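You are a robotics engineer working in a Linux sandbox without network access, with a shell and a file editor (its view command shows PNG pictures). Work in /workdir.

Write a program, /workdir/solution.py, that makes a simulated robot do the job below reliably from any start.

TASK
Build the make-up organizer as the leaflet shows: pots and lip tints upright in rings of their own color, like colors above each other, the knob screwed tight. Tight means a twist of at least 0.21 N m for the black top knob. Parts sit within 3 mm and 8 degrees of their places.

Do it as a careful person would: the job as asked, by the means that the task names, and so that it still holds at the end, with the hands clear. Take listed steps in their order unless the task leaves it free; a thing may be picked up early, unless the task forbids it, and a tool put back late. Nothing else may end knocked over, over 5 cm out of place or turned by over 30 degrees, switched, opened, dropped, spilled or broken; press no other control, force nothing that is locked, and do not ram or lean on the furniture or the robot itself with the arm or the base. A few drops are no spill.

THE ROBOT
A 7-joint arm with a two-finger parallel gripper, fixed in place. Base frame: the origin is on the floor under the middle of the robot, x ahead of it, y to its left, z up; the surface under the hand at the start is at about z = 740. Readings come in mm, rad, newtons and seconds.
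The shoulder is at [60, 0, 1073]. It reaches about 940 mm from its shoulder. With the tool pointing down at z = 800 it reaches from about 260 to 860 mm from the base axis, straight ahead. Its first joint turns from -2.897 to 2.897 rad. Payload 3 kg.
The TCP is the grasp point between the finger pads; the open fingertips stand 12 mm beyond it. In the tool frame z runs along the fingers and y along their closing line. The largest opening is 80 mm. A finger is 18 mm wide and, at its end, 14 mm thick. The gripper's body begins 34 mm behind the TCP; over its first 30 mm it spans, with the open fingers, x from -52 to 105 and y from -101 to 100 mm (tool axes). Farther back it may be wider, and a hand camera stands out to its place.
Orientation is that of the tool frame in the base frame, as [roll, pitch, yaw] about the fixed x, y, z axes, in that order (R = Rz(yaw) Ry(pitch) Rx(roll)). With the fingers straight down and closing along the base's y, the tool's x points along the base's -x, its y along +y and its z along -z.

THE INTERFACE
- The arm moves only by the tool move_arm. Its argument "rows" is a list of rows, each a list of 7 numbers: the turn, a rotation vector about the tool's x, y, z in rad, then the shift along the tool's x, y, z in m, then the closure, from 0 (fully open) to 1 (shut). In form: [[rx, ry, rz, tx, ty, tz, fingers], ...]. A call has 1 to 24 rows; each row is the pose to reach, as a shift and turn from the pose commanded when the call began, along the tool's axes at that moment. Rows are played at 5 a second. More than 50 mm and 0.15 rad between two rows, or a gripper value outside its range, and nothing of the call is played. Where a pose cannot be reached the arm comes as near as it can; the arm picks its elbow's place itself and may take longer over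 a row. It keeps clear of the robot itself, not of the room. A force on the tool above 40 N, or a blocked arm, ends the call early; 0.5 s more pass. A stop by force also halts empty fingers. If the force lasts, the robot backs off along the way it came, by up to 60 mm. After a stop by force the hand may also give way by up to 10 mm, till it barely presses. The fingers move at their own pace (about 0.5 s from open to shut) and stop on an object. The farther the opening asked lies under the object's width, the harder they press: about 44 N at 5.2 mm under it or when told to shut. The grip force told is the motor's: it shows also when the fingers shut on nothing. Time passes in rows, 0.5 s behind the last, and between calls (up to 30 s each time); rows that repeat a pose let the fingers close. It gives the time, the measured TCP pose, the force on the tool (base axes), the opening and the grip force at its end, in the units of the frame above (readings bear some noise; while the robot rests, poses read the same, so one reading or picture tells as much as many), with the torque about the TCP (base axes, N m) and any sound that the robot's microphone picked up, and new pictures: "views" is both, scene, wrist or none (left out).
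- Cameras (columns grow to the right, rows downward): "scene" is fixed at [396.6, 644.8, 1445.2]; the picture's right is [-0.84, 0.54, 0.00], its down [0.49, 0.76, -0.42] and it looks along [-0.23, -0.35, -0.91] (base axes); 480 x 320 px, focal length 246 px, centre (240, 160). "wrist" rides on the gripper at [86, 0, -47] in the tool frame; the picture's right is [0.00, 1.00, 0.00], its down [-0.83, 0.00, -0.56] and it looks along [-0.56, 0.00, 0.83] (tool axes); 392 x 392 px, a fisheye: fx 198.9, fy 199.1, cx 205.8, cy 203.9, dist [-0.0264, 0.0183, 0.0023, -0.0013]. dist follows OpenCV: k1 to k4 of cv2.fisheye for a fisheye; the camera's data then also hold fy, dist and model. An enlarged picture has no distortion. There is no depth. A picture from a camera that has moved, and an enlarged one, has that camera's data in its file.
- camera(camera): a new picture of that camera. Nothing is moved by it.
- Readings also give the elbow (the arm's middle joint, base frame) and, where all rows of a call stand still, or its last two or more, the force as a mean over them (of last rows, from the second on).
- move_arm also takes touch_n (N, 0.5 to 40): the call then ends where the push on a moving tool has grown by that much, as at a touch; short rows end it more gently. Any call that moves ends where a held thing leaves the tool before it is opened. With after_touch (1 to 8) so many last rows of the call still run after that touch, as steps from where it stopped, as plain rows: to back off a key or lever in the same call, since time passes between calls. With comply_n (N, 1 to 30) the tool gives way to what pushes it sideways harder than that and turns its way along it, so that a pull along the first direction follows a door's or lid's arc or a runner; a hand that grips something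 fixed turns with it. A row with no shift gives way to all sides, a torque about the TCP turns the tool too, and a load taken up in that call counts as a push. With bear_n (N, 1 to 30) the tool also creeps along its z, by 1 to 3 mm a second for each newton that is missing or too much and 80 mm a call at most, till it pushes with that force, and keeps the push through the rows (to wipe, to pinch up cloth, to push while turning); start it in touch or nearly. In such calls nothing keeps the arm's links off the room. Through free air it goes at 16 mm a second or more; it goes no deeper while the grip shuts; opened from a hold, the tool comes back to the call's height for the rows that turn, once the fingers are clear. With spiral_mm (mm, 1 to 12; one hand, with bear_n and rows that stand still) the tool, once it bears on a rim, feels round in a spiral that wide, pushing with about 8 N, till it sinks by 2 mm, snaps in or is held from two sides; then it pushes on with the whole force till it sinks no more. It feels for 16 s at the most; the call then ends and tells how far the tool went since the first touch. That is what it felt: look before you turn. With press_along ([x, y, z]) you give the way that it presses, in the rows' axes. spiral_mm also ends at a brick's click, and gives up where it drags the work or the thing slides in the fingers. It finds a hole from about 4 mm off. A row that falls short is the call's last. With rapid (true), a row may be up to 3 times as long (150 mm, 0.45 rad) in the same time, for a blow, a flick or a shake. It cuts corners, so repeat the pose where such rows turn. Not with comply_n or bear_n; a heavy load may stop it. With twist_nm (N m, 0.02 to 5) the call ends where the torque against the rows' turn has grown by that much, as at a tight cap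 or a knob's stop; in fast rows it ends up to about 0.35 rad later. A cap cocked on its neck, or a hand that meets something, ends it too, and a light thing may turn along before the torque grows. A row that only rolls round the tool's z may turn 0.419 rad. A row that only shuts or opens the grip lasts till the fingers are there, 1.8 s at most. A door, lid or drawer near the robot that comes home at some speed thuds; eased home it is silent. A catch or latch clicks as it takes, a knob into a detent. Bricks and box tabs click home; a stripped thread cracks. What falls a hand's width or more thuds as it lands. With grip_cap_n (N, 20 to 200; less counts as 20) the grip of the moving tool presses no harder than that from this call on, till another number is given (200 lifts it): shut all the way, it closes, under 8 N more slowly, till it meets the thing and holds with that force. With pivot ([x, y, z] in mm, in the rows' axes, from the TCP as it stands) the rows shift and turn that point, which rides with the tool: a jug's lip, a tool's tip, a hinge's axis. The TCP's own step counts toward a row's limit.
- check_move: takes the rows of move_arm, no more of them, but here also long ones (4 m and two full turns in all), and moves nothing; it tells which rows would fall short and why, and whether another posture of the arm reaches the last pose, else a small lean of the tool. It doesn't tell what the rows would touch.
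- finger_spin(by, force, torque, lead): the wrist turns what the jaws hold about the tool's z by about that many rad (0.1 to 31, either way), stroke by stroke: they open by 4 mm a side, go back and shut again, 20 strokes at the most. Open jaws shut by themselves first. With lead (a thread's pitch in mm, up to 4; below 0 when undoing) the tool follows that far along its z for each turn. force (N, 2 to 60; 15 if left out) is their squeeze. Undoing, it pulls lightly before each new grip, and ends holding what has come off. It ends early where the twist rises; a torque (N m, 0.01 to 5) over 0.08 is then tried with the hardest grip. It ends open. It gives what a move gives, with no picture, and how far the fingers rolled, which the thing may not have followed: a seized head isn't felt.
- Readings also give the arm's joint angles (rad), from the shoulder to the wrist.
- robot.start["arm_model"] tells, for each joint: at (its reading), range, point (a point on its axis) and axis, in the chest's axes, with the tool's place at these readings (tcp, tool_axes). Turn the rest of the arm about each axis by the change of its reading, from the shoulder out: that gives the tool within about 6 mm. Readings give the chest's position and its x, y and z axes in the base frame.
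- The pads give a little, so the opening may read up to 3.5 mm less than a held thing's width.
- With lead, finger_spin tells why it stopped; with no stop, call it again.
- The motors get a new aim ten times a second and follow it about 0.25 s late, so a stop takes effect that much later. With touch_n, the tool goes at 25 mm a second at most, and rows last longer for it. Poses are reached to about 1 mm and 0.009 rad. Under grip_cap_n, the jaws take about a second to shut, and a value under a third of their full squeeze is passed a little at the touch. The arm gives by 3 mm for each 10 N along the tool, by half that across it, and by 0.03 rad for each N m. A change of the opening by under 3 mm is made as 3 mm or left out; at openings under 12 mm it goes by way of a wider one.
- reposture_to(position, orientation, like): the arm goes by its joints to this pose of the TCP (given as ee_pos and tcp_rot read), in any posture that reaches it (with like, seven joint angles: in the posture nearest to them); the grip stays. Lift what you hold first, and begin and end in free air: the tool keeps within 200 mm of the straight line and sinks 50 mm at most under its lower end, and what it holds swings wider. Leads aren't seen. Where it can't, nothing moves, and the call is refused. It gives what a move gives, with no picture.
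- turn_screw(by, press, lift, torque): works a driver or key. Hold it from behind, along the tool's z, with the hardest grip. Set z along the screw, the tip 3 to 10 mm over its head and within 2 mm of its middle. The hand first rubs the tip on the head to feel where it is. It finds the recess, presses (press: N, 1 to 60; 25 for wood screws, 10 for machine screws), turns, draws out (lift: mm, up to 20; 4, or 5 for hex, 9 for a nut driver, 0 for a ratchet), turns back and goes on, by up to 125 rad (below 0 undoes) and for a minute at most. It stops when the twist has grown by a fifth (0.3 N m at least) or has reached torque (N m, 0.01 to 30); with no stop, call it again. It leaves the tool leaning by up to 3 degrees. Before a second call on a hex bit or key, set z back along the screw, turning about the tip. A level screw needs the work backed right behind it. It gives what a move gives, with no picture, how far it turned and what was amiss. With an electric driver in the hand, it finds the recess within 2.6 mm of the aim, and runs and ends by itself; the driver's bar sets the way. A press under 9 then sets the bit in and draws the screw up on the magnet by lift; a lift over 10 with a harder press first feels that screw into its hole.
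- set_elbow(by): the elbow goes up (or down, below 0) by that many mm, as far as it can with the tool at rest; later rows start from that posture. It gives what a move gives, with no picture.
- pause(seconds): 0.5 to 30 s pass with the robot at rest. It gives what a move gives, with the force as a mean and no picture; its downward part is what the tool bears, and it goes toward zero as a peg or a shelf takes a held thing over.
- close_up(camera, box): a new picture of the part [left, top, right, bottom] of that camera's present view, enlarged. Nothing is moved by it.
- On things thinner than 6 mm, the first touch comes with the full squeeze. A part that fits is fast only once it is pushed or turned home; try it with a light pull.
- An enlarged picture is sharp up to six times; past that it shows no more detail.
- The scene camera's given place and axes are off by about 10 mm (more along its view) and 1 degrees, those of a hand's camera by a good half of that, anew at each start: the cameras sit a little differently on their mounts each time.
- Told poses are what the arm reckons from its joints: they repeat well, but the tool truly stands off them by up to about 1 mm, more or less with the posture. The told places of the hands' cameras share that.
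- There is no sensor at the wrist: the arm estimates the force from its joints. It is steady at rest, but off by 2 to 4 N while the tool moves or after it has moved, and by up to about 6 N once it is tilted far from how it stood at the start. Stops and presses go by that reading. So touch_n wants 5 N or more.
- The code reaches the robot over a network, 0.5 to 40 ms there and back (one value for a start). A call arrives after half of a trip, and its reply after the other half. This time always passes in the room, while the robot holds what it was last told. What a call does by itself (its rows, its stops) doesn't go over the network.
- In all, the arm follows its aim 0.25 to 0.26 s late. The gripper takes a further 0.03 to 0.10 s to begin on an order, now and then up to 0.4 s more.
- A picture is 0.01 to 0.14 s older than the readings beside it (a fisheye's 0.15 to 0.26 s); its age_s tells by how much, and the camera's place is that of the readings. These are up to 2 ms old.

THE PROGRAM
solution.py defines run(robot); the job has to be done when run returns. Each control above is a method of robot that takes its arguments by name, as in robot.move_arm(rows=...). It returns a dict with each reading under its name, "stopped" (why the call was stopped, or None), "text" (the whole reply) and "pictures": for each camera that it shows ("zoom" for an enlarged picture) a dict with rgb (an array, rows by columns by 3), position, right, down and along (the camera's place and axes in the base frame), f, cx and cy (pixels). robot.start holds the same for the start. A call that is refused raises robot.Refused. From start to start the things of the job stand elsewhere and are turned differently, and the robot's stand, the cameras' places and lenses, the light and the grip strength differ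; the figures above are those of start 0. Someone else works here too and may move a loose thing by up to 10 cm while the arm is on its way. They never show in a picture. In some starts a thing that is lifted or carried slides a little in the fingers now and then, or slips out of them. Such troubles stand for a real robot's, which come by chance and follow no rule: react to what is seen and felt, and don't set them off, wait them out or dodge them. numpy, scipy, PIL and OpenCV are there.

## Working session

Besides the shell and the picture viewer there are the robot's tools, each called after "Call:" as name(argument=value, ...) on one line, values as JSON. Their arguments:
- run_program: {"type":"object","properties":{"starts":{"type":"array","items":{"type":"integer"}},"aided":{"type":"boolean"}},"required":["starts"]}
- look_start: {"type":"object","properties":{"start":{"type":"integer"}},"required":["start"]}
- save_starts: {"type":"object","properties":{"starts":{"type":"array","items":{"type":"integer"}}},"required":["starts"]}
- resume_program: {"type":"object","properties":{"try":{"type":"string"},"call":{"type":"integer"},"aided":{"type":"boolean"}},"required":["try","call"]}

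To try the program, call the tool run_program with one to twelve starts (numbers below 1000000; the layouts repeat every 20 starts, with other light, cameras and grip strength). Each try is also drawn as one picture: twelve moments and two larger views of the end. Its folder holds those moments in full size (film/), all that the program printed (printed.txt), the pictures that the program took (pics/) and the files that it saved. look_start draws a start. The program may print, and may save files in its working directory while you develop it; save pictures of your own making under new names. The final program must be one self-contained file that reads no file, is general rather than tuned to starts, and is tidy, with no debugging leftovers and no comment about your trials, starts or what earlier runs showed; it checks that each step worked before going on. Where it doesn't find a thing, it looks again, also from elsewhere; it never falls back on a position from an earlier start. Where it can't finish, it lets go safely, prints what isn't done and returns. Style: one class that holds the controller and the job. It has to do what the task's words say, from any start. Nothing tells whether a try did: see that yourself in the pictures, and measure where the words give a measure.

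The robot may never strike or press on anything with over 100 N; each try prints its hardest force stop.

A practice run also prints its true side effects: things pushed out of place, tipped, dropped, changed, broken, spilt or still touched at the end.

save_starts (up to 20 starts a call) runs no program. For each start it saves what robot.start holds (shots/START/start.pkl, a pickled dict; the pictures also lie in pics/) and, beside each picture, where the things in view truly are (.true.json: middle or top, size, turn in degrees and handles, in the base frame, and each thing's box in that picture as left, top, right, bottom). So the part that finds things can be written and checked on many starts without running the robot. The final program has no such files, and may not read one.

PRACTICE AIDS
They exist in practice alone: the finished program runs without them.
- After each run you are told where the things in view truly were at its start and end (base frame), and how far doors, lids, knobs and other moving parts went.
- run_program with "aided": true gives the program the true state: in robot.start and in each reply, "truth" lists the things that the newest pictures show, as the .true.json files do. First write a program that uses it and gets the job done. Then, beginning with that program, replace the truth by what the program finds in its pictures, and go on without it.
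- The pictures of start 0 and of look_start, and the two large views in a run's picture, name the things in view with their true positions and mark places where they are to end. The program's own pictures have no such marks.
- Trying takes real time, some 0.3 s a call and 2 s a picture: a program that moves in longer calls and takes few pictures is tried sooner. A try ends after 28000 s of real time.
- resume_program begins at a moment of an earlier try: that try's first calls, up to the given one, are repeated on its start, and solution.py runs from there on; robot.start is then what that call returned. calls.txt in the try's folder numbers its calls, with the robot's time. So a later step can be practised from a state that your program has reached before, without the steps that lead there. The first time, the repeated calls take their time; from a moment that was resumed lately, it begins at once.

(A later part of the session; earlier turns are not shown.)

View /workdir/tmp/a.png

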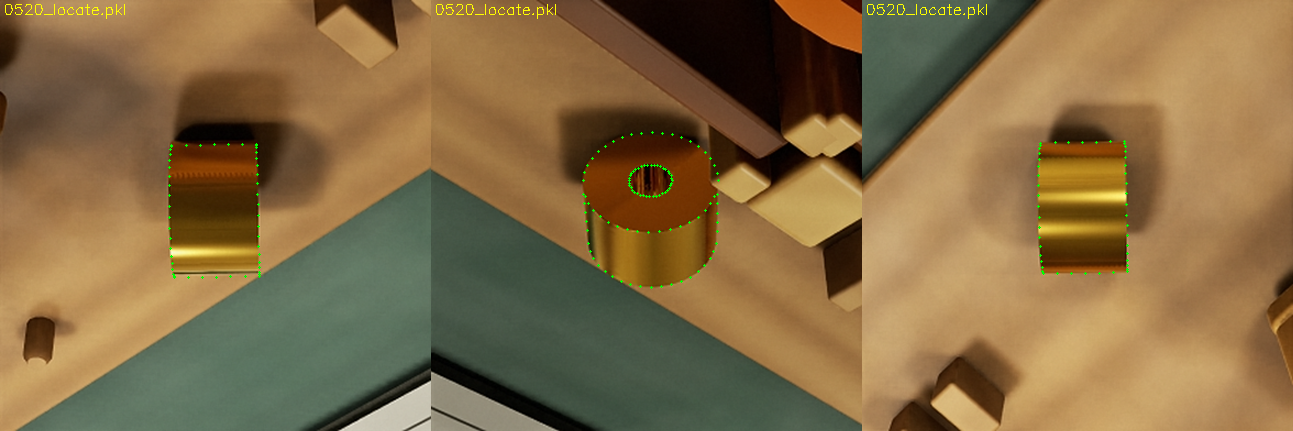

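```bash
cd /workdir && wc -l src/*.py dev/*.py && cat dev/build.sh && cat src/a_geom.py src/b_model.py
```

```text
   173 src/a_geom.py
   201 src/b_model.py
   240 src/c_hand.py
   195 src/d_vision.py
   308 src/e_find.py
   215 src/f_plan.py
   296 src/g_job.py
     2 dev/c0.py
    19 dev/e1.py
    32 dev/e2.py
    20 dev/e3.py
     5 dev/ed.py
    37 dev/fit0.py
    51 dev/lib0.py
    11 dev/mont.py
    56 dev/off.py
    10 dev/show.py
   141 dev/wrap.py
    23 dev/x1.py
    21 dev/x2.py
    14 dev/x3.py
     9 dev/x4.py
     8 dev/x5.py
    17 dev/x6.py
    40 dev/x7.py
    41 dev/x8.py
    36 dev/xl.py
  2221 total
#!/bin/bash
# build.sh [final | state.pkl | -] [extra python line]
cd /workdir; cat src/*.py > solution.py
[ "$1" = final ] && exit
cat dev/wrap.py >> solution.py
[ -n "$1" ] && [ "$1" != - ] && python -c "import base64,zlib;print('RESUME=%r'%base64.b64encode(zlib.compress(open('$1','rb').read())))" >> solution.py
[ -n "$2" ] && echo "$2" >> solution.py
python -m py_compile solution.py
"""Builds the make-up organizer: rails, dividers, pots, tier, collar, knob and lip tints.

Lengths are in mm, angles in rad. The job is planned in the site frame: its origin lies on the
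work board under the middle of the organizer, x points away from the robot and z up.
"""
from types import SimpleNamespace as Record

import cv2
import numpy as np
from scipy import ndimage
from scipy.spatial.transform import Rotation

UP = np.array([0.0, 0.0, 1.0])


# ---------------------------------------------------------------- geometry

def pose(position=(0, 0, 0), rotation=np.eye(3)):
    """One pose, or many."""
    matrix = np.zeros(np.broadcast_shapes(np.shape(position)[:-1], np.shape(rotation)[:-2]) + (4, 4))
    matrix[..., :3, :3], matrix[..., :3, 3], matrix[..., 3, 3] = rotation, position, 1
    return matrix


def turn(vector):
    return Rotation.from_rotvec(vector).as_matrix()


def turn_of(rotation):
    return Rotation.from_matrix(rotation).as_rotvec()


def yaw(angle):
    c, s = np.cos(angle), np.sin(angle)
    return np.array([[c, -s, 0], [s, c, 0], [0, 0, 1]])


def nudge(x):
    """The pose for six numbers: a shift and a rotation vector."""
    return pose(x[:3], turn(x[3:6]))


def inv(matrix):
    return pose(-matrix[:3, 3] @ matrix[:3, :3], matrix[:3, :3].T)


def carry(matrix, points):
    """The points as moved by a pose, or by each of many poses."""
    moved = np.asarray(points) @ np.swapaxes(matrix[..., :3, :3], -1, -2)
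    return moved + (matrix[:3, 3] if matrix.ndim == 2 else matrix[..., None, :3, 3])


def unit(vector):
    return vector / np.maximum(np.linalg.norm(vector, axis=-1, keepdims=True), 1e-9)


def wrap(angle, middle=0.0):
    return (angle - middle + np.pi) % (2 * np.pi) + middle - np.pi


def swing(a, b):
    """The smallest rotation that takes the unit vector a to b."""
    axis = np.cross(a, b)
    if np.linalg.norm(axis) < 1e-7 and a @ b < 0:
        axis = 1e-9 * unit(np.cross(a, [0.3, 0.8, 0.5]))
    return turn(axis / max(np.linalg.norm(axis), 1e-12) * np.arctan2(np.linalg.norm(axis), a @ b))


def downward(heading, lean=0.0):
    """Tool axes with the fingers down and the camera facing heading; a lean lifts the camera."""
    return yaw(heading) @ turn([0, lean, 0]) @ np.diag([-1.0, 1.0, -1.0])


def block(x, y, z, angle=0.0, rounding=0.0):
    """A solid from its three ranges, turned about the z axis, with rounded upright edges."""
    middle = yaw(angle)[:2, :2] @ [np.mean(x), np.mean(y)]
    return [*middle, angle, np.ptp(x) / 2, np.ptp(y) / 2, rounding, min(z), max(z)]


def drum(x, y, radius, z):
    return [x, y, 0.0, radius, radius, radius, min(z), max(z)]


def slid(solids, matrix):
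    """The solids as moved by a level shift and turn."""
    return [[*carry(matrix, [x, y, 0])[:2], angle + np.arctan2(matrix[1, 0], matrix[0, 0]), *rest]
            for x, y, angle, *rest in solids]


def in_solids(points, solids):
    """The x and y of each point in the axes of each solid."""
    dx, dy = points[:, None, 0] - solids[:, 0], points[:, None, 1] - solids[:, 1]
    c, s = np.cos(solids[:, 2]), np.sin(solids[:, 2])
    return dx * c + dy * s, dy * c - dx * s


def beside(points, solids):
    """The level distance of each point from each solid's outline, negative inside."""
    x, y = in_solids(points, solids)
    x, y = abs(x) - solids[:, 3] + solids[:, 5], abs(y) - solids[:, 4] + solids[:, 5]
    return np.hypot(x.clip(0), y.clip(0)) + np.minimum(np.maximum(x, y), 0) - solids[:, 5]


def free_run(eye, points, solids):
    """The share of the way from the eye to each point that lies before the first solid."""
    solids = np.asarray(solids, float)
    half = np.c_[solids[:, 3:5] - 0.2 * solids[:, 5:6], (solids[:, 7] - solids[:, 6]) / 2] - 0.2
    enter, leave = 0.0, np.inf
    for size, start, end in zip(half.T, *[(*in_solids(p, solids), p[:, 2:] - solids[:, 6:].mean(1))
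                                          for p in (eye[None], points)]):
        ray = np.where(abs(end - start) < 1e-9, 1e-9, end - start)
        a, b = (-size - start) / ray, (size - start) / ray
        enter, leave = np.maximum(enter, np.minimum(a, b)), np.minimum(leave, np.maximum(a, b))
    return np.where(leave > enter, enter, np.inf).min(1)


def gaps(points, solids, cap=15.0):
    """The distance of each point from the nearest solid, all taken to reach down to the floor."""
    flat = points.reshape(-1, 3)
    low, high = flat.min(0) - cap, flat.max(0) + cap
    x, y, z = flat.T.copy()
    nearest = np.full(len(flat), float(cap))
    for solid in np.asarray(solids, float):
        span = abs(yaw(solid[2])[:2, :2]) @ solid[3:5]
        if solid[7] > low[2] and (solid[:2] + span > low[:2]).all() and (solid[:2] - span < high[:2]).all():
            near = np.flatnonzero((z < solid[7] + cap) & (abs(x - solid[0]) < span[0] + cap)
                                  & (abs(y - solid[1]) < span[1] + cap))
            side, above = beside(flat[near], solid[None])[:, 0], z[near] - solid[7]
            gap = np.hypot(side.clip(0), above.clip(0)) + np.maximum(side, above).clip(None, 0)
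            nearest[near] = np.minimum(nearest[near], gap)
    return nearest.reshape(points.shape[:-1])


def circle(count):
    angles = (np.arange(count) + 0.37) * 2 * np.pi / count
    return np.c_[np.cos(angles), np.sin(angles)]


def rectangle(length, width):
    return np.array([[1, -1], [1, 1], [-1, 1], [-1, -1]]) * [length / 2, width / 2]


def lattice(*axes):
    return np.stack(np.meshgrid(*axes, indexing='ij'), -1).reshape(-1, len(axes)).astype(float)


def shell(x, y, z, spacing):
    """Points on the faces of a box."""
    points = lattice(*[np.linspace(*r, int(np.ceil(np.ptp(r) / spacing)) + 1) for r in (x, y, z)])
    return points[((points == points.min(0)) | (points == points.max(0))).any(1)]


def raised(matrix, height):
    return pose((0, 0, height)) @ matrix


def between(start, end, shares):
    spin = turn_of(end[:3, :3] @ start[:3, :3].T)
    return [pose(start[:3, 3] + s * (end[:3, 3] - start[:3, 3]), turn(s * spin) @ start[:3, :3]) for s in shares]


def apart(a, b):
    """The distance and the angle between two poses."""
    return np.linalg.norm(a[:3, 3] - b[:3, 3]), np.linalg.norm(turn_of(a[:3, :3] @ b[:3, :3].T))


def robust_step(jacobian, misses, prior, scale):
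    """The step that explains the misses, outliers aside, and keeps prior + step near to zero."""
    step = np.zeros(len(prior))
    for _ in range(4):
        weighed = jacobian.T / (1 + ((jacobian @ step - misses) / scale) ** 2) / scale ** 2
        step = np.linalg.solve(weighed @ jacobian + np.eye(len(prior)), weighed @ misses - prior)
    return step


# ---------------------------------------------------------------- colors and shapes

COLORS = ('red', 'pink', 'purple', 'orange', 'white', 'black', 'brass', 'walnut', 'wood', 'plain')
WOOD, PLAIN = COLORS.index('wood'), COLORS.index('plain')
# The way in Lab space in which each ring color stands out from wood; all else is told by lightness.
CONTRAST = np.array([(0, 0.95, -0.3), (0, 0.45, -0.9), (0, 0.5, -0.86), (0, 0.75, 0.65)] + [(1, 0, 0)] * 6)


def likeness(hsv, board, on_table, beyond):
    """How well each pixel goes with each of COLORS, from -1 to 1. Before the table any brown is walnut;
    before the leaflet and the floor, white and brown tell nothing."""
    hue, strength, light = cv2.split(hsv)
    hue = (hue + 180) % 360 - 180
    board_hue, board_strength = board[:2]

    def over(value, limit, soft):
        return np.clip((value - limit) / soft, -1, 1)

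    def hues(low, high):
        return np.minimum(over(hue, low, 4), over(high, hue, 4))

    def every(*tests):
        return np.min(tests, 0)

    lit = over(light, 0.1, 0.04)
    glare = every(over(light, 0.85, 0.05), over(0.3, strength, 0.1)).clip(None, 0.2)
    sheen = every(over(light, 0.72, 0.05), over(strength, 0.02, 0.05)).clip(None, 0.05)
    pale = np.where(abs(hue - 20) < 50, board_strength - np.interp(light, (0.3, 0.5, 0.8, 1), (0, 0.07, 0.14, 0.22)),
                    np.where(abs(hue + 65) < 35, 0.06, 0.14))
    maps = [np.max([glare, every(hues(-28, 11), sheen), every(hues(-16, 11), over(strength, 0.55, 0.12), lit)], 0),
            np.maximum(glare, every(hues(-78, 3), over(strength, 0.04, 0.03), over(0.66, strength, 0.08),
                                    over(light, 0.22, 0.08))),
            np.max([glare, every(hues(-110, -55), sheen), every(hues(-110, -55), over(strength, 0.3, 0.1), lit)], 0),
            np.max([glare, every(hues(board_hue + 3, 70), sheen), every(
                hues(12, 55), over(strength + (light - 0.8).clip(0), 0.66, 0.08), over(light, 0.25, 0.08))], 0),
            every(over(pale, strength, 0.08), over(light, 0.2, 0.08)),
            np.max([over(0.14, light, 0.05), every(over(0.2, strength, 0.1), 0.1 + 0.3 * over(0.45, light, 0.1)),
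                    every(hues(-180, -60), over(0.4, strength, 0.1), over(0.5, light, 0.1)).clip(None, 0.5)], 0),
            np.max([glare, every(hues(10, 75), over(strength, 0.7, 0.1), lit), over(0.2, light, 0.05).clip(None, 0),
                    every(hues(board_hue + 6, 110), over(strength, 0.25, 0.1)).clip(None, 0.1)], 0),
            np.maximum(over(0.08, light, 0.03).clip(None, 0.2), every(
                over(board_hue + np.interp(light, (0.05, 0.16, 0.55, 1), (-11, -4.7, -4.7, 1)), hue, 1.7),
                over(hue, board_hue + np.interp(light, (0.1, 0.25), (-30, -17)), 4), over(strength, 0.2, 0.06)))]
    white, walnut = maps[COLORS.index('white')], maps[COLORS.index('walnut')]
    walnut[on_table] = np.maximum(walnut, every(hues(-20, 50), over(strength, 0.25, 0.08), over(0.4, light, 0.1)))[on_table]
    white[beyond], walnut[beyond] = white[beyond].clip(None, 0), walnut[beyond].clip(None, 0)
    return np.dstack(maps + [0 * hue] * 2).astype(np.float32)


def lathe(outline, profile, at=(0, 0)):
    """Edge and surface samples of a body. The profile gives, from the bottom up, rows of the
    outline's scale, the height, and the color of the face that follows."""
    scale, height = np.array([row[:2] for row in profile], float).T
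    nodes = np.dstack([scale[:, None, None] * outline + at, np.tile(height[:, None], len(outline))])
    ahead = np.roll(nodes, -1, 1)
    area = np.cross(ahead[1:] - nodes[:-1], nodes[1:] - ahead[:-1]) / 2
    normal = unit(area)
    color = np.tile([[COLORS.index(row[2])] for row in profile[:-1]], len(outline))
    outer = np.tile(np.diff(height)[:, None] > -1e-6, len(outline))
    faces = np.dstack([normal, color, outer])
    edges = []
    for group in ((nodes[1:-1], ahead[1:-1], faces[1:], faces[:-1]),
                  (nodes[:-1], nodes[1:], np.roll(faces, 1, 1), faces)):
        for start, end, left, right in zip(*[a.reshape(-1, a.shape[-1]) for a in group]):
            along, bend = unit(end - start), left[:3] @ right[:3]
            sharp = bend < (0.75 if min(abs(left[2]), abs(right[2])) < 0.1 else 0.5)
            fold = left[3] != right[3] or sharp and np.cross(left[:3], right[:3]) @ along > 0
            if fold or bend < 0.9999:
                length = np.linalg.norm(end - start)
                count = int(np.clip(length / 2.5, 6 if len(outline) == 4 and length > 3 else 1, 30))
                edges += [[*(start + share * (end - start)), *along, *left[:4], *right[:4], fold, left[4] * right[4]]
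                          for share in np.linspace(0, 1, count + 2)[1:-1]]
    size = (np.linalg.norm(area, axis=2) * (color < WOOD) * outer).ravel()
    count = int(size.sum() / 4)
    i, j = np.divmod(np.searchsorted(np.cumsum(size), (np.arange(count) + 0.5) * 4), len(outline))
    u, v = np.random.default_rng(0).random((2, count, 1))
    points = (nodes[i, j] * u + ahead[i, j] * (1 - u)) * v + (nodes[i + 1, j] * u + ahead[i + 1, j] * (1 - u)) * (1 - v)
    return np.array(edges), np.c_[points, normal[i, j], color[i, j]]


def shape(*bodies, signed=False):
    """Bodies put together. A signed shape is of light wood and rings, lit from above."""
    edges, skin = [np.vstack(samples) for samples in zip(*bodies)]
    if signed:
        edges = edges[(edges[:, 9] != WOOD) | (edges[:, 8] > 0.9)]
    skin = skin[np.random.default_rng(0).permutation(len(skin))[:220]]
    return Record(points=edges[:, :3], along=edges[:, 3:6], left=edges[:, 6:10], right=edges[:, 10:14],
                  fold=edges[:, 14] > 0, outer=edges[:, 15] > 0, signed=signed,
                  skin=skin[:, :3], normals=skin[:, 3:6], colors=skin[:, 6].astype(int))


def slab(length, width, z, color, at=(0, 0)):
    return lathe(rectangle(length, width), [(0, z[0], color), (1, z[0], color), (1, z[1], color), (0, z[1])], at)


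# ---------------------------------------------------------------- the kit

TABLE, PLATE, POST_TOP, TIER_SEAT, TENON_TOP, HUB_TOP, ROD_TOP = -12.0, 14.0, 46.0, 66.2, 87.0, 88.0, 113.0
CORNERS = {'red': (-1, -1), 'purple': (-1, 1), 'pink': (1, -1), 'orange': (1, 1)}
QUARTERS = np.arange(4) * np.pi / 2
POT_RING, TINT_RING = 42.0, 31.8
ROUND = circle(40)

BASE_BLOCKS = [block((-89.7, 89.7), (-89.7, 89.7), (0, PLATE)), block((-6.6, 6.6), (-6.6, 6.6), (0, TENON_TOP))] + [
    block(x, y, (0, top), angle) for angle in QUARTERS for x, y, top in (
        ((77, 89.4), (77, 89.4), POST_TOP), ((3.1, 13.3), (3.1, 13.3), TIER_SEAT),
        ((60.4, 71.6), (3.1, 7.7), 26), ((60.4, 71.6), (-7.7, -3.1), 26))]
BASE_SOLIDS = BASE_BLOCKS + [drum(0, 0, 3, (0, ROD_TOP))] + [
    block(x, (70.8 * side, 77 * side), (0, POST_TOP), angle)
    for angle in QUARTERS for side in (1, -1) for x in ((72.9, 78), (84.2, 89.4))]
BASE = shape(*[slab(*(abs(yaw(b[2])[:2, :2]) @ b[3:5] * 2), b[6:], 'wood', b[:2]) for b in BASE_BLOCKS],
             *[lathe(ROUND, [(0, PLATE, 'plain'), (24.8, PLATE, c), (24.8, 18.7, c), (21.2, 18.7, c),
                             (21.2, 14.5, c), (0, 14.5)], np.multiply(at, POT_RING)) for c, at in CORNERS.items()],
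             signed=True)
ROWS = (145, 180, 215, 250)
HOLDERS = {'rail': [(65, y) for y in ROWS], 'divider': [(-90, y) for y in ROWS]}
# The table, and the work board with its tint rack, its pin and the clips that hold the rails and dividers.
BOARD_SOLIDS = [block((-2000, 2000), (-2000, 2000), (-100, TABLE)), block((-155, 155), (-270, 270), (TABLE, 0)),
                block((-152, -120), (-94, 94), (0, 20)), drum(135, 38, 4, (0, 12))] + [
    block((x - 5, x + 5), (y - 8.2, y + 8.2), (0, 12)) for x in (-108, -72, 15, 115) for y in ROWS]
GROUND = BOARD_SOLIDS[:2] + BASE_BLOCKS
CLIP_JAWS = [block((x - 5, x + 5), (y + 3.2 * side, y + 8.2 * side), (0, 12))
             for x in (-108, -72, 15, 115) for y in ROWS for side in (1, -1)]
ZONES = [(70, -220), (-130, -250), (-170, 0), (-60, 190), (140, 30)]
OUTSKIRTS = [(-40, 380), (-40, -420)]
EDGE = -230.0
OVERHANG = 4.5
THREAD = 6.3
SURE = 0.38
# Where a part is aimed, along and across it, at each new try to put it in.
SHIFTS = [(0, 0), (-1, 0), (1, 0), (0, 0), (0, 0.8), (0, -0.8), (2.2, 0.4), (-2.2, -0.4)]
# The turns that leave a rail or divider as it was.
FLIPS = pose(rotation=turn(np.vstack([np.zeros(3), np.pi * np.eye(3)])))
# The ways in which a rough fit of one may be off: along its length, or rolled about a long edge.
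NEAR_MISSES = [pose((shift, 0, 0)) for shift in np.arange(-45, 46, 6)] + [
    pose((0, 0, edge), turn([roll, 0, 0])) @ pose((0, 0, -edge))
    for edge in (-15, 0, 15) for roll in (-0.9, -0.45, 0.45, 0.9, 1.57)]

# For each kind: the stretch of its z axis along which the pads may press, the height of its middle
# when in place, the height at which it enters that place, and the slant from which it rights itself.
KINDS = {'rail': ((-15, 15), PLATE + 15, POST_TOP, 0), 'divider': ((-23, 23), PLATE + 23, TIER_SEAT, 0),
         'pot': ((-14, 15), PLATE + 16, 19.0, 0.3), 'tier': ((-7, 11), TIER_SEAT + 11, TENON_TOP, 0),
         'collar': ((-7, 7), HUB_TOP + 7, ROD_TOP, 0.45), 'knob': ((-7, 6.3), HUB_TOP + 25, ROD_TOP, 0.3),
         'tint': ((-33, 34), TIER_SEAT + 39, TIER_SEAT + 18.2, 0)}
# The kinds that look much the same however they lie.
SQUAT = ('collar', 'knob')
# How a part may be put down, from the goal back to the first step of righting it. A rail or divider that
# has fallen flat may be propped on the board's rim and then pushed upright against it.
STANCES = dict.fromkeys(HOLDERS, ('place', 'stand', 'prop', 'lie'))
# Poses along the board's rim, with y pointing off the board.
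RIM = np.array([pose(rotation=yaw(angle)) @ pose((along, out, 0))
                for angle, half, out in zip(QUARTERS, (155, 270) * 2, (270, 155) * 2)
                for along in np.linspace(60 - half, half - 60, int(half / 12))])


def leaflet(foot, angle):
    """Steps that cover the leaflet, which leans back behind the board."""
    return [block((foot + 0.55 * z, foot + 400), (-500, 500), (TABLE + z, TABLE + z + 12), angle)
            for z in range(0, 264, 12)]


def kit():
    """The parts in the leaflet's order. The origin of each is its middle; width is that of the place to grip."""
    def part(kind, color, size, width, *bodies):
        stretch, level, entry, slant = KINDS[kind]
        flat = kind in HOLDERS
        return Record(kind=kind, color=color, name=f'{color} {kind}', size=np.array(size, float), width=width,
                      shape=shape(*bodies, signed=kind == 'tier'), stretch=stretch, level=level, entry=entry,
                      stances=STANCES.get(kind, ('place', 'stand', 'lie', 'upend')),
                      slant=slant, flat=flat, round=not flat and kind != 'tier', pose=None, seen=None, done=False)

    def turned(kind, color, diameter, height, profile):
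        return part(kind, color, (diameter, diameter, height), diameter,
                    lathe(ROUND, [(r, z - height / 2, *rest) for r, z, *rest in profile]))

    def plate(kind, color, length, height):
        top, short = height / 2, 1 - 3.4 / length
        profile = [(0, -top), (short, -top), (1, 1.7 - top), (1, top - 1.7), (short, top), (0, top)]
        return part(kind, color, (length, 5, height), 5,
                    lathe(rectangle(length, 5), [(*row, color) for row in profile]))

    parts = [plate('rail', 'walnut', 152, 30) for _ in range(4)] + [plate('divider', 'white', 69, 46) for _ in range(4)]
    parts += [turned('pot', c, 40, 32, [(0, 0, 'white'), (18.2, 0, 'white'), (20, 1.8, 'white'), (20, 19.5, c),
                                        (20, 31, c), (19.2, 32, c), (0, 32)]) for c in CORNERS]
    parts.append(part(
        'tier', 'purple', (125, 125, 22), 33.4,
        lathe(circle(60), [(0, -11, 'wood'), (62.5, -11, 'wood'), (62.5, -6.7, 'wood'), (0, -6.7)]),
        lathe(ROUND, [(16.8, -6.7, 'wood'), (16.8, 10.9, 'wood'), (0, 10.9)]),
        lathe(rectangle(14.5, 14.5), [(1.1, 10.9, 'wood'), (1, 10.9, 'plain'), (0, 10.9)]),
        *[lathe(ROUND, [(0, -6.7, 'plain'), (13.4, -6.7, c), (13.4, 7.2, c), (9.8, 7.2, c), (9.8, 0)],
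                np.multiply(at, TINT_RING)) for c, at in CORNERS.items()]))
    parts[-1].name = 'tier'
    parts.append(turned('collar', 'brass', 22, 14, [(0, 0, 'plain'), (3.5, 0, 'brass'), (11, 0, 'brass'),
                                                    (11, 14, 'brass'), (3.5, 14, 'plain'), (0, 14)]))
    parts.append(turned('knob', 'black', 30, 22, [(0, 0, 'plain'), (4.25, 0, 'black'), (11, 0, 'plain'), (15, 3.9, 'black'),
                                                  (15, 17, 'black'), (14, 18.6, 'black'), (8, 22, 'black'), (0, 22)]))
    parts += [turned('tint', c, 19, 70, [(0, 0, 'black'), (8.2, 0, 'black'), (9.45, 1.3, 'black'), (9.45, 26.2, 'plain'),
                                         (9.5, 31.1, c), (9.5, 69, c), (8.3, 70, c), (0, 70)]) for c in CORNERS]
    return parts
```

```bash
cd /workdir && cat src/c_hand.py src/d_vision.py
```

```text
# ---------------------------------------------------------------- the hand

CAMERA, VIEW = np.array([86.0, 0, -47]), np.array([-0.56, 0, 0.83])
HAND_BODY = np.vstack([
    shell((-28, 28), (-104, 104), (-100, -33), 9)[::2], shell((-28, 28), (-104, 104), (-34, -32), 6),
    shell((-54, -28), (-18, 18), (-80, -40), 6), shell((-46, 46), (-94, 46), (-190, -105), 22),
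    carry(pose((91, 0, -61), turn([0, -0.59, 0])), shell((-14.5, 14.5), (-14.5, 14.5), (-14.5, 14.5), 6)),
    carry(pose((55, 0, -77), turn([0, -0.43, 0])), shell((-28, 28), (-9, 9), (-8, 8), 7))])
PAD = lattice(np.arange(-8.25, 9, 1.5), [0], np.arange(-8.25, 12, 1.5))


def hand_points(opening):
    """Points on the hand, in the tool frame."""
    finger = shell((-9.5, 9.5), (0, 14), (-33, 12), 4.8)
    finger[:, 1] = opening / 2 + finger[:, 1] * np.interp(finger[:, 2], (-20, -3), (26 / 14, 1))
    return np.vstack([finger, finger * [1, -1, 1], HAND_BODY])


def hand_solids(opening):
    """What of the hand stands in its camera's view, in the tool frame."""
    half = opening / 2
    return [block((-23, 23), (-102, 102), (-100, -34.5))] + [
        block((-11.5, 11.5), np.multiply(y, side), z) for side in (1, -1)
        for y, z in (((half - 1, half + 21), (-11, 14)), ((half + 3, half + 29), (-34, -7)))]


class Organizer:
    """The controller and the job. A step that goes wrong raises RuntimeError and is tried anew."""

    def __init__(self, robot):
        self.robot = robot
        self.reading = robot.start
        self.site = pose((0, 0, 752))
        self.base, self.mount = np.eye(4), np.eye(4)
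        self.board = (28.0, 0.46)
        self.aim = self.tool()
        self.opening, self.headroom = 80.0, 0.0
        self.fixtures, self.leaflet = [], []
        self.parts = kit()
        self.tier = next(part for part in self.parts if part.kind == 'tier')
        self.held = self.grip = None
        self.random = np.random.default_rng(0)

    # ------------------------------------------------------------ the arm

    def tool(self):
        rotation = Rotation.from_euler('xyz', self.reading['tcp_rot']).as_matrix()
        return inv(self.site) @ pose(self.reading['ee_pos'], rotation)

    def set_site(self, site):
        self.aim = inv(site) @ self.site @ self.aim
        self.site = site

    def shoulder(self):
        start = self.robot.start
        return carry(inv(self.site), np.add(start['chest position'], start['arm_model']['point'][0]))

    def arm_at(self, angles):
        """The tool's pose, the joints' axes and points on them, for each row of joint angles."""
        model = self.robot.start['arm_model']
        frame = inv(self.site) @ pose(np.tile(self.robot.start['chest position'], (len(angles), 1)))
        axes, points = [], []
        for change, axis, point in zip((angles - model['at']).T, model['axis'], model['point']):
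            axes.append(frame[:, :3, :3] @ axis)
            points.append(frame[:, :3, :3] @ point + frame[:, :3, 3])
            rotation = turn(np.outer(change, unit(np.array(axis))))
            frame = frame @ pose(point - rotation @ point, rotation)
        return frame @ pose(model['tcp'], np.transpose(model['tool_axes'])), np.stack(axes, 1), np.stack(points, 1)

    def postures(self, tools):
        """Elbow-up joint angles for the tool poses, and how far each keeps from the arm's limits."""
        tools = np.asarray(tools)
        limits = np.array(self.robot.start['arm_model']['range'])
        outward = (tools[:, :3, 3] - 200 * tools[:, :3, 2] - self.shoulder()) @ self.site[:3, :3].T
        across = tools[:, :3, 1] @ self.site[:3, :3].T
        angles = np.tile([0, 0.4, 0, 2.0, 0, 0.9, 0], (len(tools), 1))
        angles[:, 0] = np.arctan2(outward[:, 1], outward[:, 0])
        angles[:, 6] = wrap(angles[:, 0] - np.arctan2(-across[:, 0], across[:, 1]), limits[6].mean())
        ease = np.array([1, 1, 0.3, 1, 0.6, 1, 1])
        for _ in range(16):
            now, axes, points = self.arm_at(angles)
            miss = np.c_[(tools - now)[:, :3, 3] / 300, turn_of(tools[:, :3, :3] @ now[:, :3, :3].swapaxes(1, 2))]
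            effect = np.dstack([np.cross(axes, now[:, None, :3, 3] - points) / 300, axes]) * ease[:, None]
            step = ease * (effect @ np.linalg.solve(effect.swapaxes(1, 2) @ effect + 1e-4 * np.eye(6), miss[..., None]))[..., 0]
            angles += step / np.maximum(1, abs(step).max(1, keepdims=True) / 0.4)
        margins = np.c_[angles - limits[:, 0], limits[:, 1] - angles + [0, 0, 0, 0.1, 0, 0, 0], angles[:, 3] - 0.5,
                        1 - abs(angles[:, 2]), 2 - abs(angles[:, 4])]
        return angles, np.where(abs(miss).max(1) < 1e-3, margins.min(1), -1)

    def rows(self, poses):
        steps = inv(self.aim) @ np.asarray(poses)
        closure = np.full(len(steps), np.clip(1 - self.opening / 80, 0, 1))
        turns = turn_of(steps[:, :3, :3])
        for last, this in zip(turns, turns[1:]):
            this += unit(this) * 2 * np.pi * np.round((last - this) @ unit(this) / (2 * np.pi))
        return np.c_[turns, steps[:, :3, 3] / 1000, closure].tolist()

    def play(self, poses, **options):
        """Plays the poses as rows and tells whether a touch, if one was asked for, ended them."""
        for first in range(0, len(poses), 20):
            way = np.array([self.aim, *poses[first:first + 20]])
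            self.reading = self.robot.move_arm(rows=self.rows(way[1:]), views='none', **options)
            stopped, tool = self.reading['stopped'], self.tool()
            self.aim = way[-1]
            if stopped:
                fine = [p for a, b in zip(way, way[1:]) for p in between(a, b, np.linspace(0, 1, 21))]
                self.aim = min(fine, key=lambda p: np.dot(apart(p, tool), (1, 50)))
            distance, angle = apart(self.aim, tool)
            if distance > (8 if options else 4) or angle > 0.04:
                self.aim = tool
            if self.held and self.reading['opening'] < self.grip.opening - 2.5:
                lost, self.held = self.held, None
                lost.seen = (tool @ inv(self.grip.pose))[:3, 3]
                raise RuntimeError(f'the {lost.name} slipped out of the fingers')
            if stopped and 'touch_n' in options and ('as much as was asked' in stopped or 'force' in stopped):
                return True
            if stopped or 'out of reach' in self.reading['text']:
                self.headroom = min(self.headroom + 25 * bool(stopped), 75)
                raise RuntimeError(f'a move was cut short: {stopped or "out of reach"}')
        return False

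    def line(self, end, step=40.0, start=None):
        start = self.aim if start is None else start
        distance, angle = apart(start, end)
        count = int(max(distance / step, angle / 0.14)) + 1
        return between(start, end, np.arange(1, count + 1) / count)

    def go(self, end, step=40.0, rest=1, **options):
        return self.play(self.line(end, step) + [end] * rest, **options)

    def set_jaws(self, opening):
        self.opening = opening
        self.play([self.aim] * 3)

    def settle(self, goal, lever=0.0):
        """Brings the tool to the goal in spite of the joints' friction, by coming in from the same
        side again and again. The lever is how far from the tool an error of angle matters."""
        side = np.cross(UP, unit(goal[:3, 3] - self.shoulder()))
        offset = pose(2 * side + 7 * UP, turn(0.016 * UP + 0.012 * np.cross(side, UP)))
        aim = goal
        for _ in range(3):
            away = pose(aim[:3, 3] + offset[:3, 3], offset[:3, :3] @ aim[:3, :3])
            self.play(self.line(away) + [away] + between(away, aim, (0.55, 0.9, 1)))
            tool = self.tool()
            shift, spin = (goal - tool)[:3, 3], turn_of(goal[:3, :3] @ tool[:3, :3].T)
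            if np.linalg.norm(shift[:2] + lever * np.cross(spin, -UP)[:2] / 3) < 0.3 and abs(spin[2]) * lever < 0.3:
                break
            aim = pose(self.aim[:3, 3] + 0.8 * shift, turn(0.8 * spin) @ self.aim[:3, :3])

    def route(self, start, end):
        """The poses of a way up, across over all that stands there, and down."""
        distance, angle = apart(start, end)
        (first, last), _ = self.postures([start, end])
        count = int(max(distance / 20, abs(last - first).max() / 0.09, angle / 0.09)) + 2
        shares = (1 - np.cos(np.linspace(0, np.pi, count + 1)))[:, None] / 2
        way = self.arm_at(first + shares * (last - first))[0]
        way[:, :3, 3] = start[:3, 3] + shares * (end - start)[:3, 3]
        way[0], way[-1] = start, end
        points = carry(way, self.load_points(max(self.opening, self.reading['opening'])))
        lifts = np.zeros(len(way))
        floor = (55 if self.held else 85) + self.headroom
        while (low := (gaps(points + lifts[:, None, None] * UP, self.obstacles(self.held), 14).min(1) < 14)
               | (points[..., 2].min(1) + lifts < floor)).any():
            lifts += 6 * low
        heights = ndimage.maximum_filter1d(way[:, 2, 3] + lifts, 3)
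        way[:, 2, 3] = np.minimum(np.maximum.accumulate(heights), np.maximum.accumulate(heights[::-1])[::-1])
        return [*way, end]

    def straighten(self):
        """Brings the elbow back up, high over the table, if it has swung aside."""
        angles = np.array(self.reading['joint angles'])
        if abs(angles[1]) < 0.15 or abs(self.postures([self.tool()])[0][0] - angles).max() < 0.65:
            return
        spot = self.aim[:3, 3]
        high = self.route(self.aim, pose((min(spot[0], 100), spot[1], max(spot[2], 260)), self.aim[:3, :3]))
        self.follow(high)
        goal = self.site @ self.aim
        self.reading = self.robot.reposture_to(position=goal[:3, 3].tolist(), like=self.postures([self.aim])[0][0].tolist(),
                                               orientation=Rotation.from_matrix(goal[:3, :3]).as_euler('xyz').tolist())

    def follow(self, way):
        poses = []
        for stop in way[:-1]:
            poses += self.line(stop, start=poses[-1] if poses else None)
        self.play(poses + [poses[-1]] + self.line(way[-1], 25, poses[-1]) + [way[-1]] * 2)

    def travel(self, end, opening=None):
        self.straighten()
        way = self.route(self.aim, end)
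        if opening is not None:
            if apart(way[0], self.aim)[0] > 1:
                self.go(way[0], rest=0)
            self.opening = opening
            way = self.route(self.aim, end)
        self.follow(way)

    def reachable(self, *tools):
        """Whether the robot itself finds that it can go through these poses."""
        self.straighten()
        way = []
        for end in tools:
            route = self.route(way[-1] if way else self.aim, end)
            way += [route[k] for k in np.linspace(0, len(route) - 2, 6).astype(int)] + [end]
        try:
            return 'short' not in self.robot.check_move(rows=self.rows(way))['text']
        except self.robot.Refused:
            return False

    # ------------------------------------------------------------ what stands in the way

    @staticmethod
    def solids_of(part, placed):
        """Upright solids that hold the part at the given pose."""
        x, y, z = placed[:3, 3]
        if part.kind == 'tier' and placed[2, 2] > 0.98:
            rings = carry(placed, [(*np.multiply(at, TINT_RING), 0) for at in CORNERS.values()])
            return [drum(x, y, 62.5, (z - 11, z - 7)), drum(x, y, 16.7, (z - 7, z + 11))] + [
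                drum(*ring[:2], 13.5, (z - 7, z + 7.2)) for ring in rings]
        points = carry(placed, part.shape.points)
        heights = points[:, 2].min(), points[:, 2].max()
        if not part.flat and abs(placed[2, 2]) > 0.9:
            return [drum(x, y, np.linalg.norm(points[:, :2] - (x, y), axis=1).max(), heights)]
        along = placed[:, 0 if part.flat and abs(placed[2, 0]) < 0.9 else 2]
        angle = np.arctan2(along[1], along[0])
        local = points @ yaw(angle)
        return [block(*[(v.min(), v.max()) for v in local.T[:2]], heights, angle)]

    def loose_solids(self, but=None):
        return [solid for part in self.parts if part.pose is not None and part is not but
                for solid in self.solids_of(part, part.pose)]

    def obstacles(self, but=None):
        return self.fixtures + self.leaflet + self.loose_solids(but)

    def load_points(self, opening):
        """Points on the hand and on what it holds, in the tool frame."""
        points = hand_points(opening)
        return np.vstack([points, carry(inv(self.grip.pose), self.held.shape.points[::2])]) if self.held else points

    # ------------------------------------------------------------ pictures

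    def develop(self, shot, wrist=True):
        rgb = shot['rgb'].astype(np.float32) / 255
        axes = Rotation.from_matrix(np.c_[shot['right'], shot['down'], shot['along']]).as_matrix()
        return Record(told=pose(shot['position'], axes), focal=shot['f'], centre=np.array([shot['cx'], shot['cy']]),
                      lab=cv2.GaussianBlur(cv2.cvtColor(rgb, cv2.COLOR_RGB2Lab), (0, 0), 0.7),
                      hsv=cv2.cvtColor(cv2.GaussianBlur(rgb, (0, 0), 0.9), cv2.COLOR_RGB2HSV), size=np.array(rgb.shape[1::-1]),
                      tool=self.site @ self.tool() if wrist else None, opening=self.reading['opening'], tweak=np.eye(4))

    def eye(self, picture):
        """The pose of the camera that took the picture."""
        mount = np.eye(4) if picture.tool is None else self.mount
        return inv(self.site) @ picture.told @ mount @ picture.tweak

    def snap(self, points, margin):
        """An enlarged picture, by the hand camera, of the points with a margin round them."""
        lens = self.robot.start['pictures']['wrist']
        camera = self.tool() @ pose(CAMERA, np.c_[(0, 1, 0), np.cross(unit(VIEW), (0, 1, 0)), unit(VIEW)]) @ self.mount
        rays = carry(inv(camera), np.atleast_2d(points))
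        pixels = [lens['cx'], lens['cy']] + lens['f'] * unit(rays[:, :2]) * np.arccos(unit(rays)[:, 2:])
        room = lens['f'] * np.arctan2(margin, np.linalg.norm(rays, axis=1, keepdims=True))
        low, high = (pixels - room).min(0), (pixels + room).max(0)
        half = np.clip((high - low).max() / 2, 33, 130)
        middle = np.clip((low + high) / 2, half, np.array(lens['rgb'].shape[1::-1]) - half)
        box = [int(side) for side in (*(middle - half), *(middle + half))]
        return self.develop(self.robot.close_up(camera='wrist', box=box)['pictures']['zoom'])

    def sight(self, picture, points, solids):
        """The share of the way to each point that neither the solids nor the hand block."""
        eye = self.eye(picture)[:3, 3]
        share = free_run(eye, points, solids) if len(solids) else np.full(len(points), np.inf)
        if picture.tool is not None:
            tool = inv(picture.tool) @ self.site
            share = np.minimum(share, free_run(carry(tool, eye), carry(tool, points), hand_solids(picture.opening)))
        return share

    def views(self, pictures, solids):
        """The pictures, each with its camera's pose and the depth at which known things hide the rest."""
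        views = []
        for picture in pictures:
            eye = self.eye(picture)
            rays = (lattice(*[np.arange(2, side + 2, 4) for side in picture.size]) - picture.centre) / picture.focal
            points, grid = carry(eye, np.c_[rays, np.ones(len(rays))]), -(-picture.size // 4)
            depth, bare = [self.sight(picture, points, some).reshape(grid)
                           for some in (solids, solids[:len(self.fixtures + self.leaflet)])]
            ground = eye[:3, 3] + bare.clip(0, 3000)[..., None] * (points - eye[:3, 3]).reshape(*grid, 3)
            x, _, z = ground.repeat(4, 0).repeat(4, 1)[:picture.size[0], :picture.size[1]].T
            beyond = (x < EDGE + 5) | (x > 165) & (z > TABLE + 1)
            views.append(Record(**vars(picture), eye=eye, depth=depth, vacant=depth >= bare,
                                likeness=likeness(picture.hsv, self.board, abs(z - TABLE) < 1, beyond & (len(solids) > 0))))
        return views

    @staticmethod
    def pixels(view, points, depth=4):
        """The rows and columns at which the points appear, and which of them are in view,
        hidden by no more than the depth."""
        local = carry(inv(view.eye), points)
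        pixels = local[..., :2] / local[..., 2:].clip(1) * view.focal + view.centre
        seen = ((pixels >= 0) & (pixels < view.size)).all(-1) & (local[..., 2] > 1)
        u, v = np.moveaxis((pixels * seen[..., None]).astype(int), -1, 0)
        return v, u, seen & (local[..., 2] < view.depth[u // 4, v // 4] + depth)

    def sample(self, view, points, colors):
        """The likeness of the points' pixels to their colors, and how much each counts: a pixel
        that may show a known part says little."""
        v, u, seen = self.pixels(view, points)
        return view.likeness[v, u, colors], seen * np.where(view.vacant[u // 4, v // 4], 1, 0.1)

    # ------------------------------------------------------------ finding by color

    def seeds(self, color, views, axes):
        """Points of a lattice that show the color from all sides, the clearest first."""
        points = lattice(*axes)
        values, seen = np.array([self.sample(view, points, COLORS.index(color)) for view in views]).swapaxes(0, 1)
        votes = ((values * seen).sum(0) / (seen.sum(0) + 1.5)).reshape([len(axis) for axis in axes]).clip(0)
        votes = ndimage.gaussian_filter(votes, 0.9) - ndimage.gaussian_filter(votes, (7, 7, 0))
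        peaks = np.flatnonzero((votes == ndimage.maximum_filter(votes, 5)) & (votes > 0.04))
        return points[peaks[np.argsort(-votes.ravel()[peaks])]]

    def match(self, form, poses, views):
        """For each pose, how well the shape's colors are met on it and missed next to it."""
        points = carry(poses, form.skin[:110])
        normals = form.normals[:110] @ poses[:, :3, :3].swapaxes(1, 2)
        sums = np.zeros((4, len(poses)))
        for view in views:
            facing = (unit(view.eye[:3, 3] - points) * normals).sum(-1)
            inside, seen = self.sample(view, points, form.colors[:110])
            outside, clear = self.sample(view, points + 5 * normals, form.colors[:110])
            seen, clear = seen * facing.clip(0), clear * (abs(facing) < 0.35)
            sums += [(inside * seen).sum(1), seen.sum(1), (outside.clip(0) * clear).sum(1), clear.sum(1)]
        sunk = (gaps(points, BOARD_SOLIDS[:2]).min(1) + 2).clip(None, 0)
        return sums[0] / (sums[1] + 6) - 0.7 * sums[2] / (sums[3] + 6) + sunk / 15

    def search(self, form, poses, views, shift, spin, roll=0.0):
        """The best match that a shrinking random search finds from the given poses. It shifts and
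        spins them along and about the site's axes, and rolls them about their own x."""
        for scale in (1, 1, 0.7, 0.5, 0.35, 0.25):
            noise = self.random.normal(size=(3, 70, 3)) * scale
            parents = poses[np.arange(70) % len(poses)]
            rotations = turn(noise[1] * spin) @ parents[:, :3, :3] @ turn(noise[2] * (roll, 0, 0))
            poses = np.vstack([poses, pose(parents[:, :3, 3] + noise[0] * shift, rotations)])
            scores = self.match(form, poses, views)
            poses = poses[np.argsort(-scores)[:5]]
        return scores.max(), poses[0]

    # ------------------------------------------------------------ measuring by edges

    def measure(self, picture, form, placed, reach, solids, colored=False):
        """Looks for the shape's edges within reach of where they are expected. Gives the points, the
        way across each edge, how far that way it was found, its slack, and how many were in view."""
        eye = self.eye(picture)
        points, local = carry(placed, form.points), carry(inv(placed), eye[:3, 3])
        rays = unit(local - form.points)
        left, right = (rays * form.left[:, :3]).sum(1), (rays * form.right[:, :3]).sum(1)
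        outline = (left * right < 0) & form.outer
        fold = form.fold & (np.minimum(left, right) > 0.12)
        on_left = np.where(outline, left > 0, form.left[:, 2] > form.right[:, 2])
        inner, outer = [np.where(on_left, a[:, 3], b[:, 3]).astype(int)
                        for a, b in ((form.left, form.right), (form.right, form.left))]
        if form.signed:
            inner = np.where(outline, np.minimum(inner, outer), inner)
        camera = carry(inv(eye), points)
        pixels = camera[:, :2] / camera[:, 2:].clip(1) * picture.focal + picture.centre
        use = (outline & (inner < WOOD) if colored else outline | fold) & (camera[:, 2] > 20)
        use = np.flatnonzero(use & ((pixels > 4) & (pixels < picture.size - 4)).all(1))
        use = use[self.sight(picture, points[use], solids) > 1]
        if not len(use):
            none = np.zeros((0, 3))
            return Record(points=none, across=none, miss=none[:, 0], slack=none[:, 0], outline=none[:, 0], count=0)
        points, camera, pixels, outline, inner, outer = [a[use] for a in (points, camera, pixels, outline, inner, outer)]
        across = unit(np.cross(form.along[use], rays[use])) * np.where(on_left[use], 1, -1)[:, None] @ placed[:3, :3].T
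        slope = (across @ eye[:3, :3])[:, :2]
        normal, scale = unit(slope), picture.focal / camera[:, 2] / np.linalg.norm(slope, axis=1)
        span = np.maximum(reach * scale, 2)
        steps = np.arange(-np.ceil(span.max()) - 3, np.ceil(span.max()) + 3.1, 0.5)
        spots = pixels[:, None] + steps[:, None] * normal[:, None] - 0.5
        profile = sum(cv2.remap(picture.lab, (spots + k * normal[:, None, ::-1] * [1, -1]).astype(np.float32), None,
                                cv2.INTER_LINEAR, borderMode=cv2.BORDER_REPLICATE) for k in (-1, 0, 1)) / 3
        change = profile[:, :-2] - profile[:, 2:]
        if form.signed:
            strength = (change * CONTRAST[np.where(outline, inner, WOOD)][:, None]).sum(2)
            favor = 1
        else:
            strength = np.linalg.norm(change, axis=2)
            u, v = np.moveaxis(np.clip(spots + 0.5, 0, picture.size - 1).astype(int), -1, 0)
            own = picture.likeness[v, u, inner[:, None]] - ~outline[:, None] * picture.likeness[v, u, outer[:, None]]
            favor = np.exp(0.6 * (np.roll(own, 5, 1) - np.roll(own, -5, 1)))[:, 2:-2]
        before, here, after = strength[:, :-2], strength[:, 1:-1], strength[:, 2:]
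        offsets = steps[2:-2] / span[:, None]
        score = ((here >= before) & (here > after) & (here > 1.5) & (abs(offsets) <= 1)) * here * favor * np.exp(-offsets ** 2)
        best = np.arange(len(use)), score.argmax(1)
        shift = steps[2:-2][best[1]] + (before - after)[best] / 4 / np.minimum((before - 2 * here + after)[best], -1e-6)
        found = score[best] > 0
        return Record(points=points[found], across=across[found], miss=(shift / scale)[found],
                      slack=np.hypot(0.35, 0.6 / scale)[found], outline=outline[found], count=len(use))

    @staticmethod
    def leverage(edges, frame):
        """How a shift along, and a turn about, the axes of the frame moves the edges."""
        across = edges.across @ frame[:3, :3]
        return np.c_[across, np.cross(carry(inv(frame), edges.points), across)]

    def fit(self, form, start, pictures, solids, freedom, reaches=(3, 2, 1.2, 1), axes=np.eye(3)):
        """Moves the shape onto its edges, held back by its freedom along and about the axes.
        Gives its pose and the share of its edges that the pictures bear out."""
        state, placed = np.zeros(7), start
        for reach in reaches:
            edges = [self.measure(picture, form, placed, reach, solids) for picture in pictures]
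            miss, slack = [np.concatenate([getattr(e, name) for e in edges]) for name in ('miss', 'slack')]
            effect = np.vstack([np.c_[self.leverage(e, pose(placed[:3, 3], axes)) * freedom, 0.1 * e.outline] for e in edges])
            step = robust_step(effect, miss, state, slack * max(1, reach / 1.2))
            state[:6] += step[:6]
            shift, spin = (state[:6] * freedom).reshape(2, 3) @ axes.T
            placed = pose(start[:3, 3] + shift, turn(spin) @ start[:3, :3])
        return placed, np.exp(-((effect @ step - miss) / slack) ** 2).sum() / (sum(e.count for e in edges) + 10)

    def calibrate(self, pictures, rise=9):
        """Fits the base's place and the camera's seat on the hand to pictures from several sides."""
        freedom = np.r_[9, 9, rise, 0.003, 0.003, 0.05, 6, 6, 8, 0.01, 0.01, 0.01, [0.3, 0.3, 0.3, 1e-3, 1e-3, 1e-3] * len(pictures)]
        state, site, mount = np.zeros(len(freedom)), self.site, self.mount
        for reach in (10, 8, 6, 4, 3, 2, 1.5, 1.2, 1.2):
            edges = [self.measure(p, BASE, np.eye(4), reach, BASE_SOLIDS, reach > 3) for p in pictures]
            effect = np.vstack([np.c_[self.leverage(e, np.eye(4)),
                                      np.kron(np.r_[1, np.eye(len(pictures))[k]], -self.leverage(e, self.eye(p)))]
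                                for k, (e, p) in enumerate(zip(edges, pictures))]) * freedom
            miss, slack = [np.concatenate([getattr(e, name) for e in edges]) for name in ('miss', 'slack')]
            state += robust_step(effect, miss, state, slack * max(1, reach / 1.2))
            changes = [nudge(x) for x in (state * freedom).reshape(-1, 6)]
            self.set_site(site @ changes[0])
            self.mount = mount @ changes[1]
            for picture, tweak in zip(pictures, changes[2:]):
                picture.tweak = tweak
        return np.exp(-(miss / slack) ** 2).sum() / (sum(e.count for e in edges) + 10)
```

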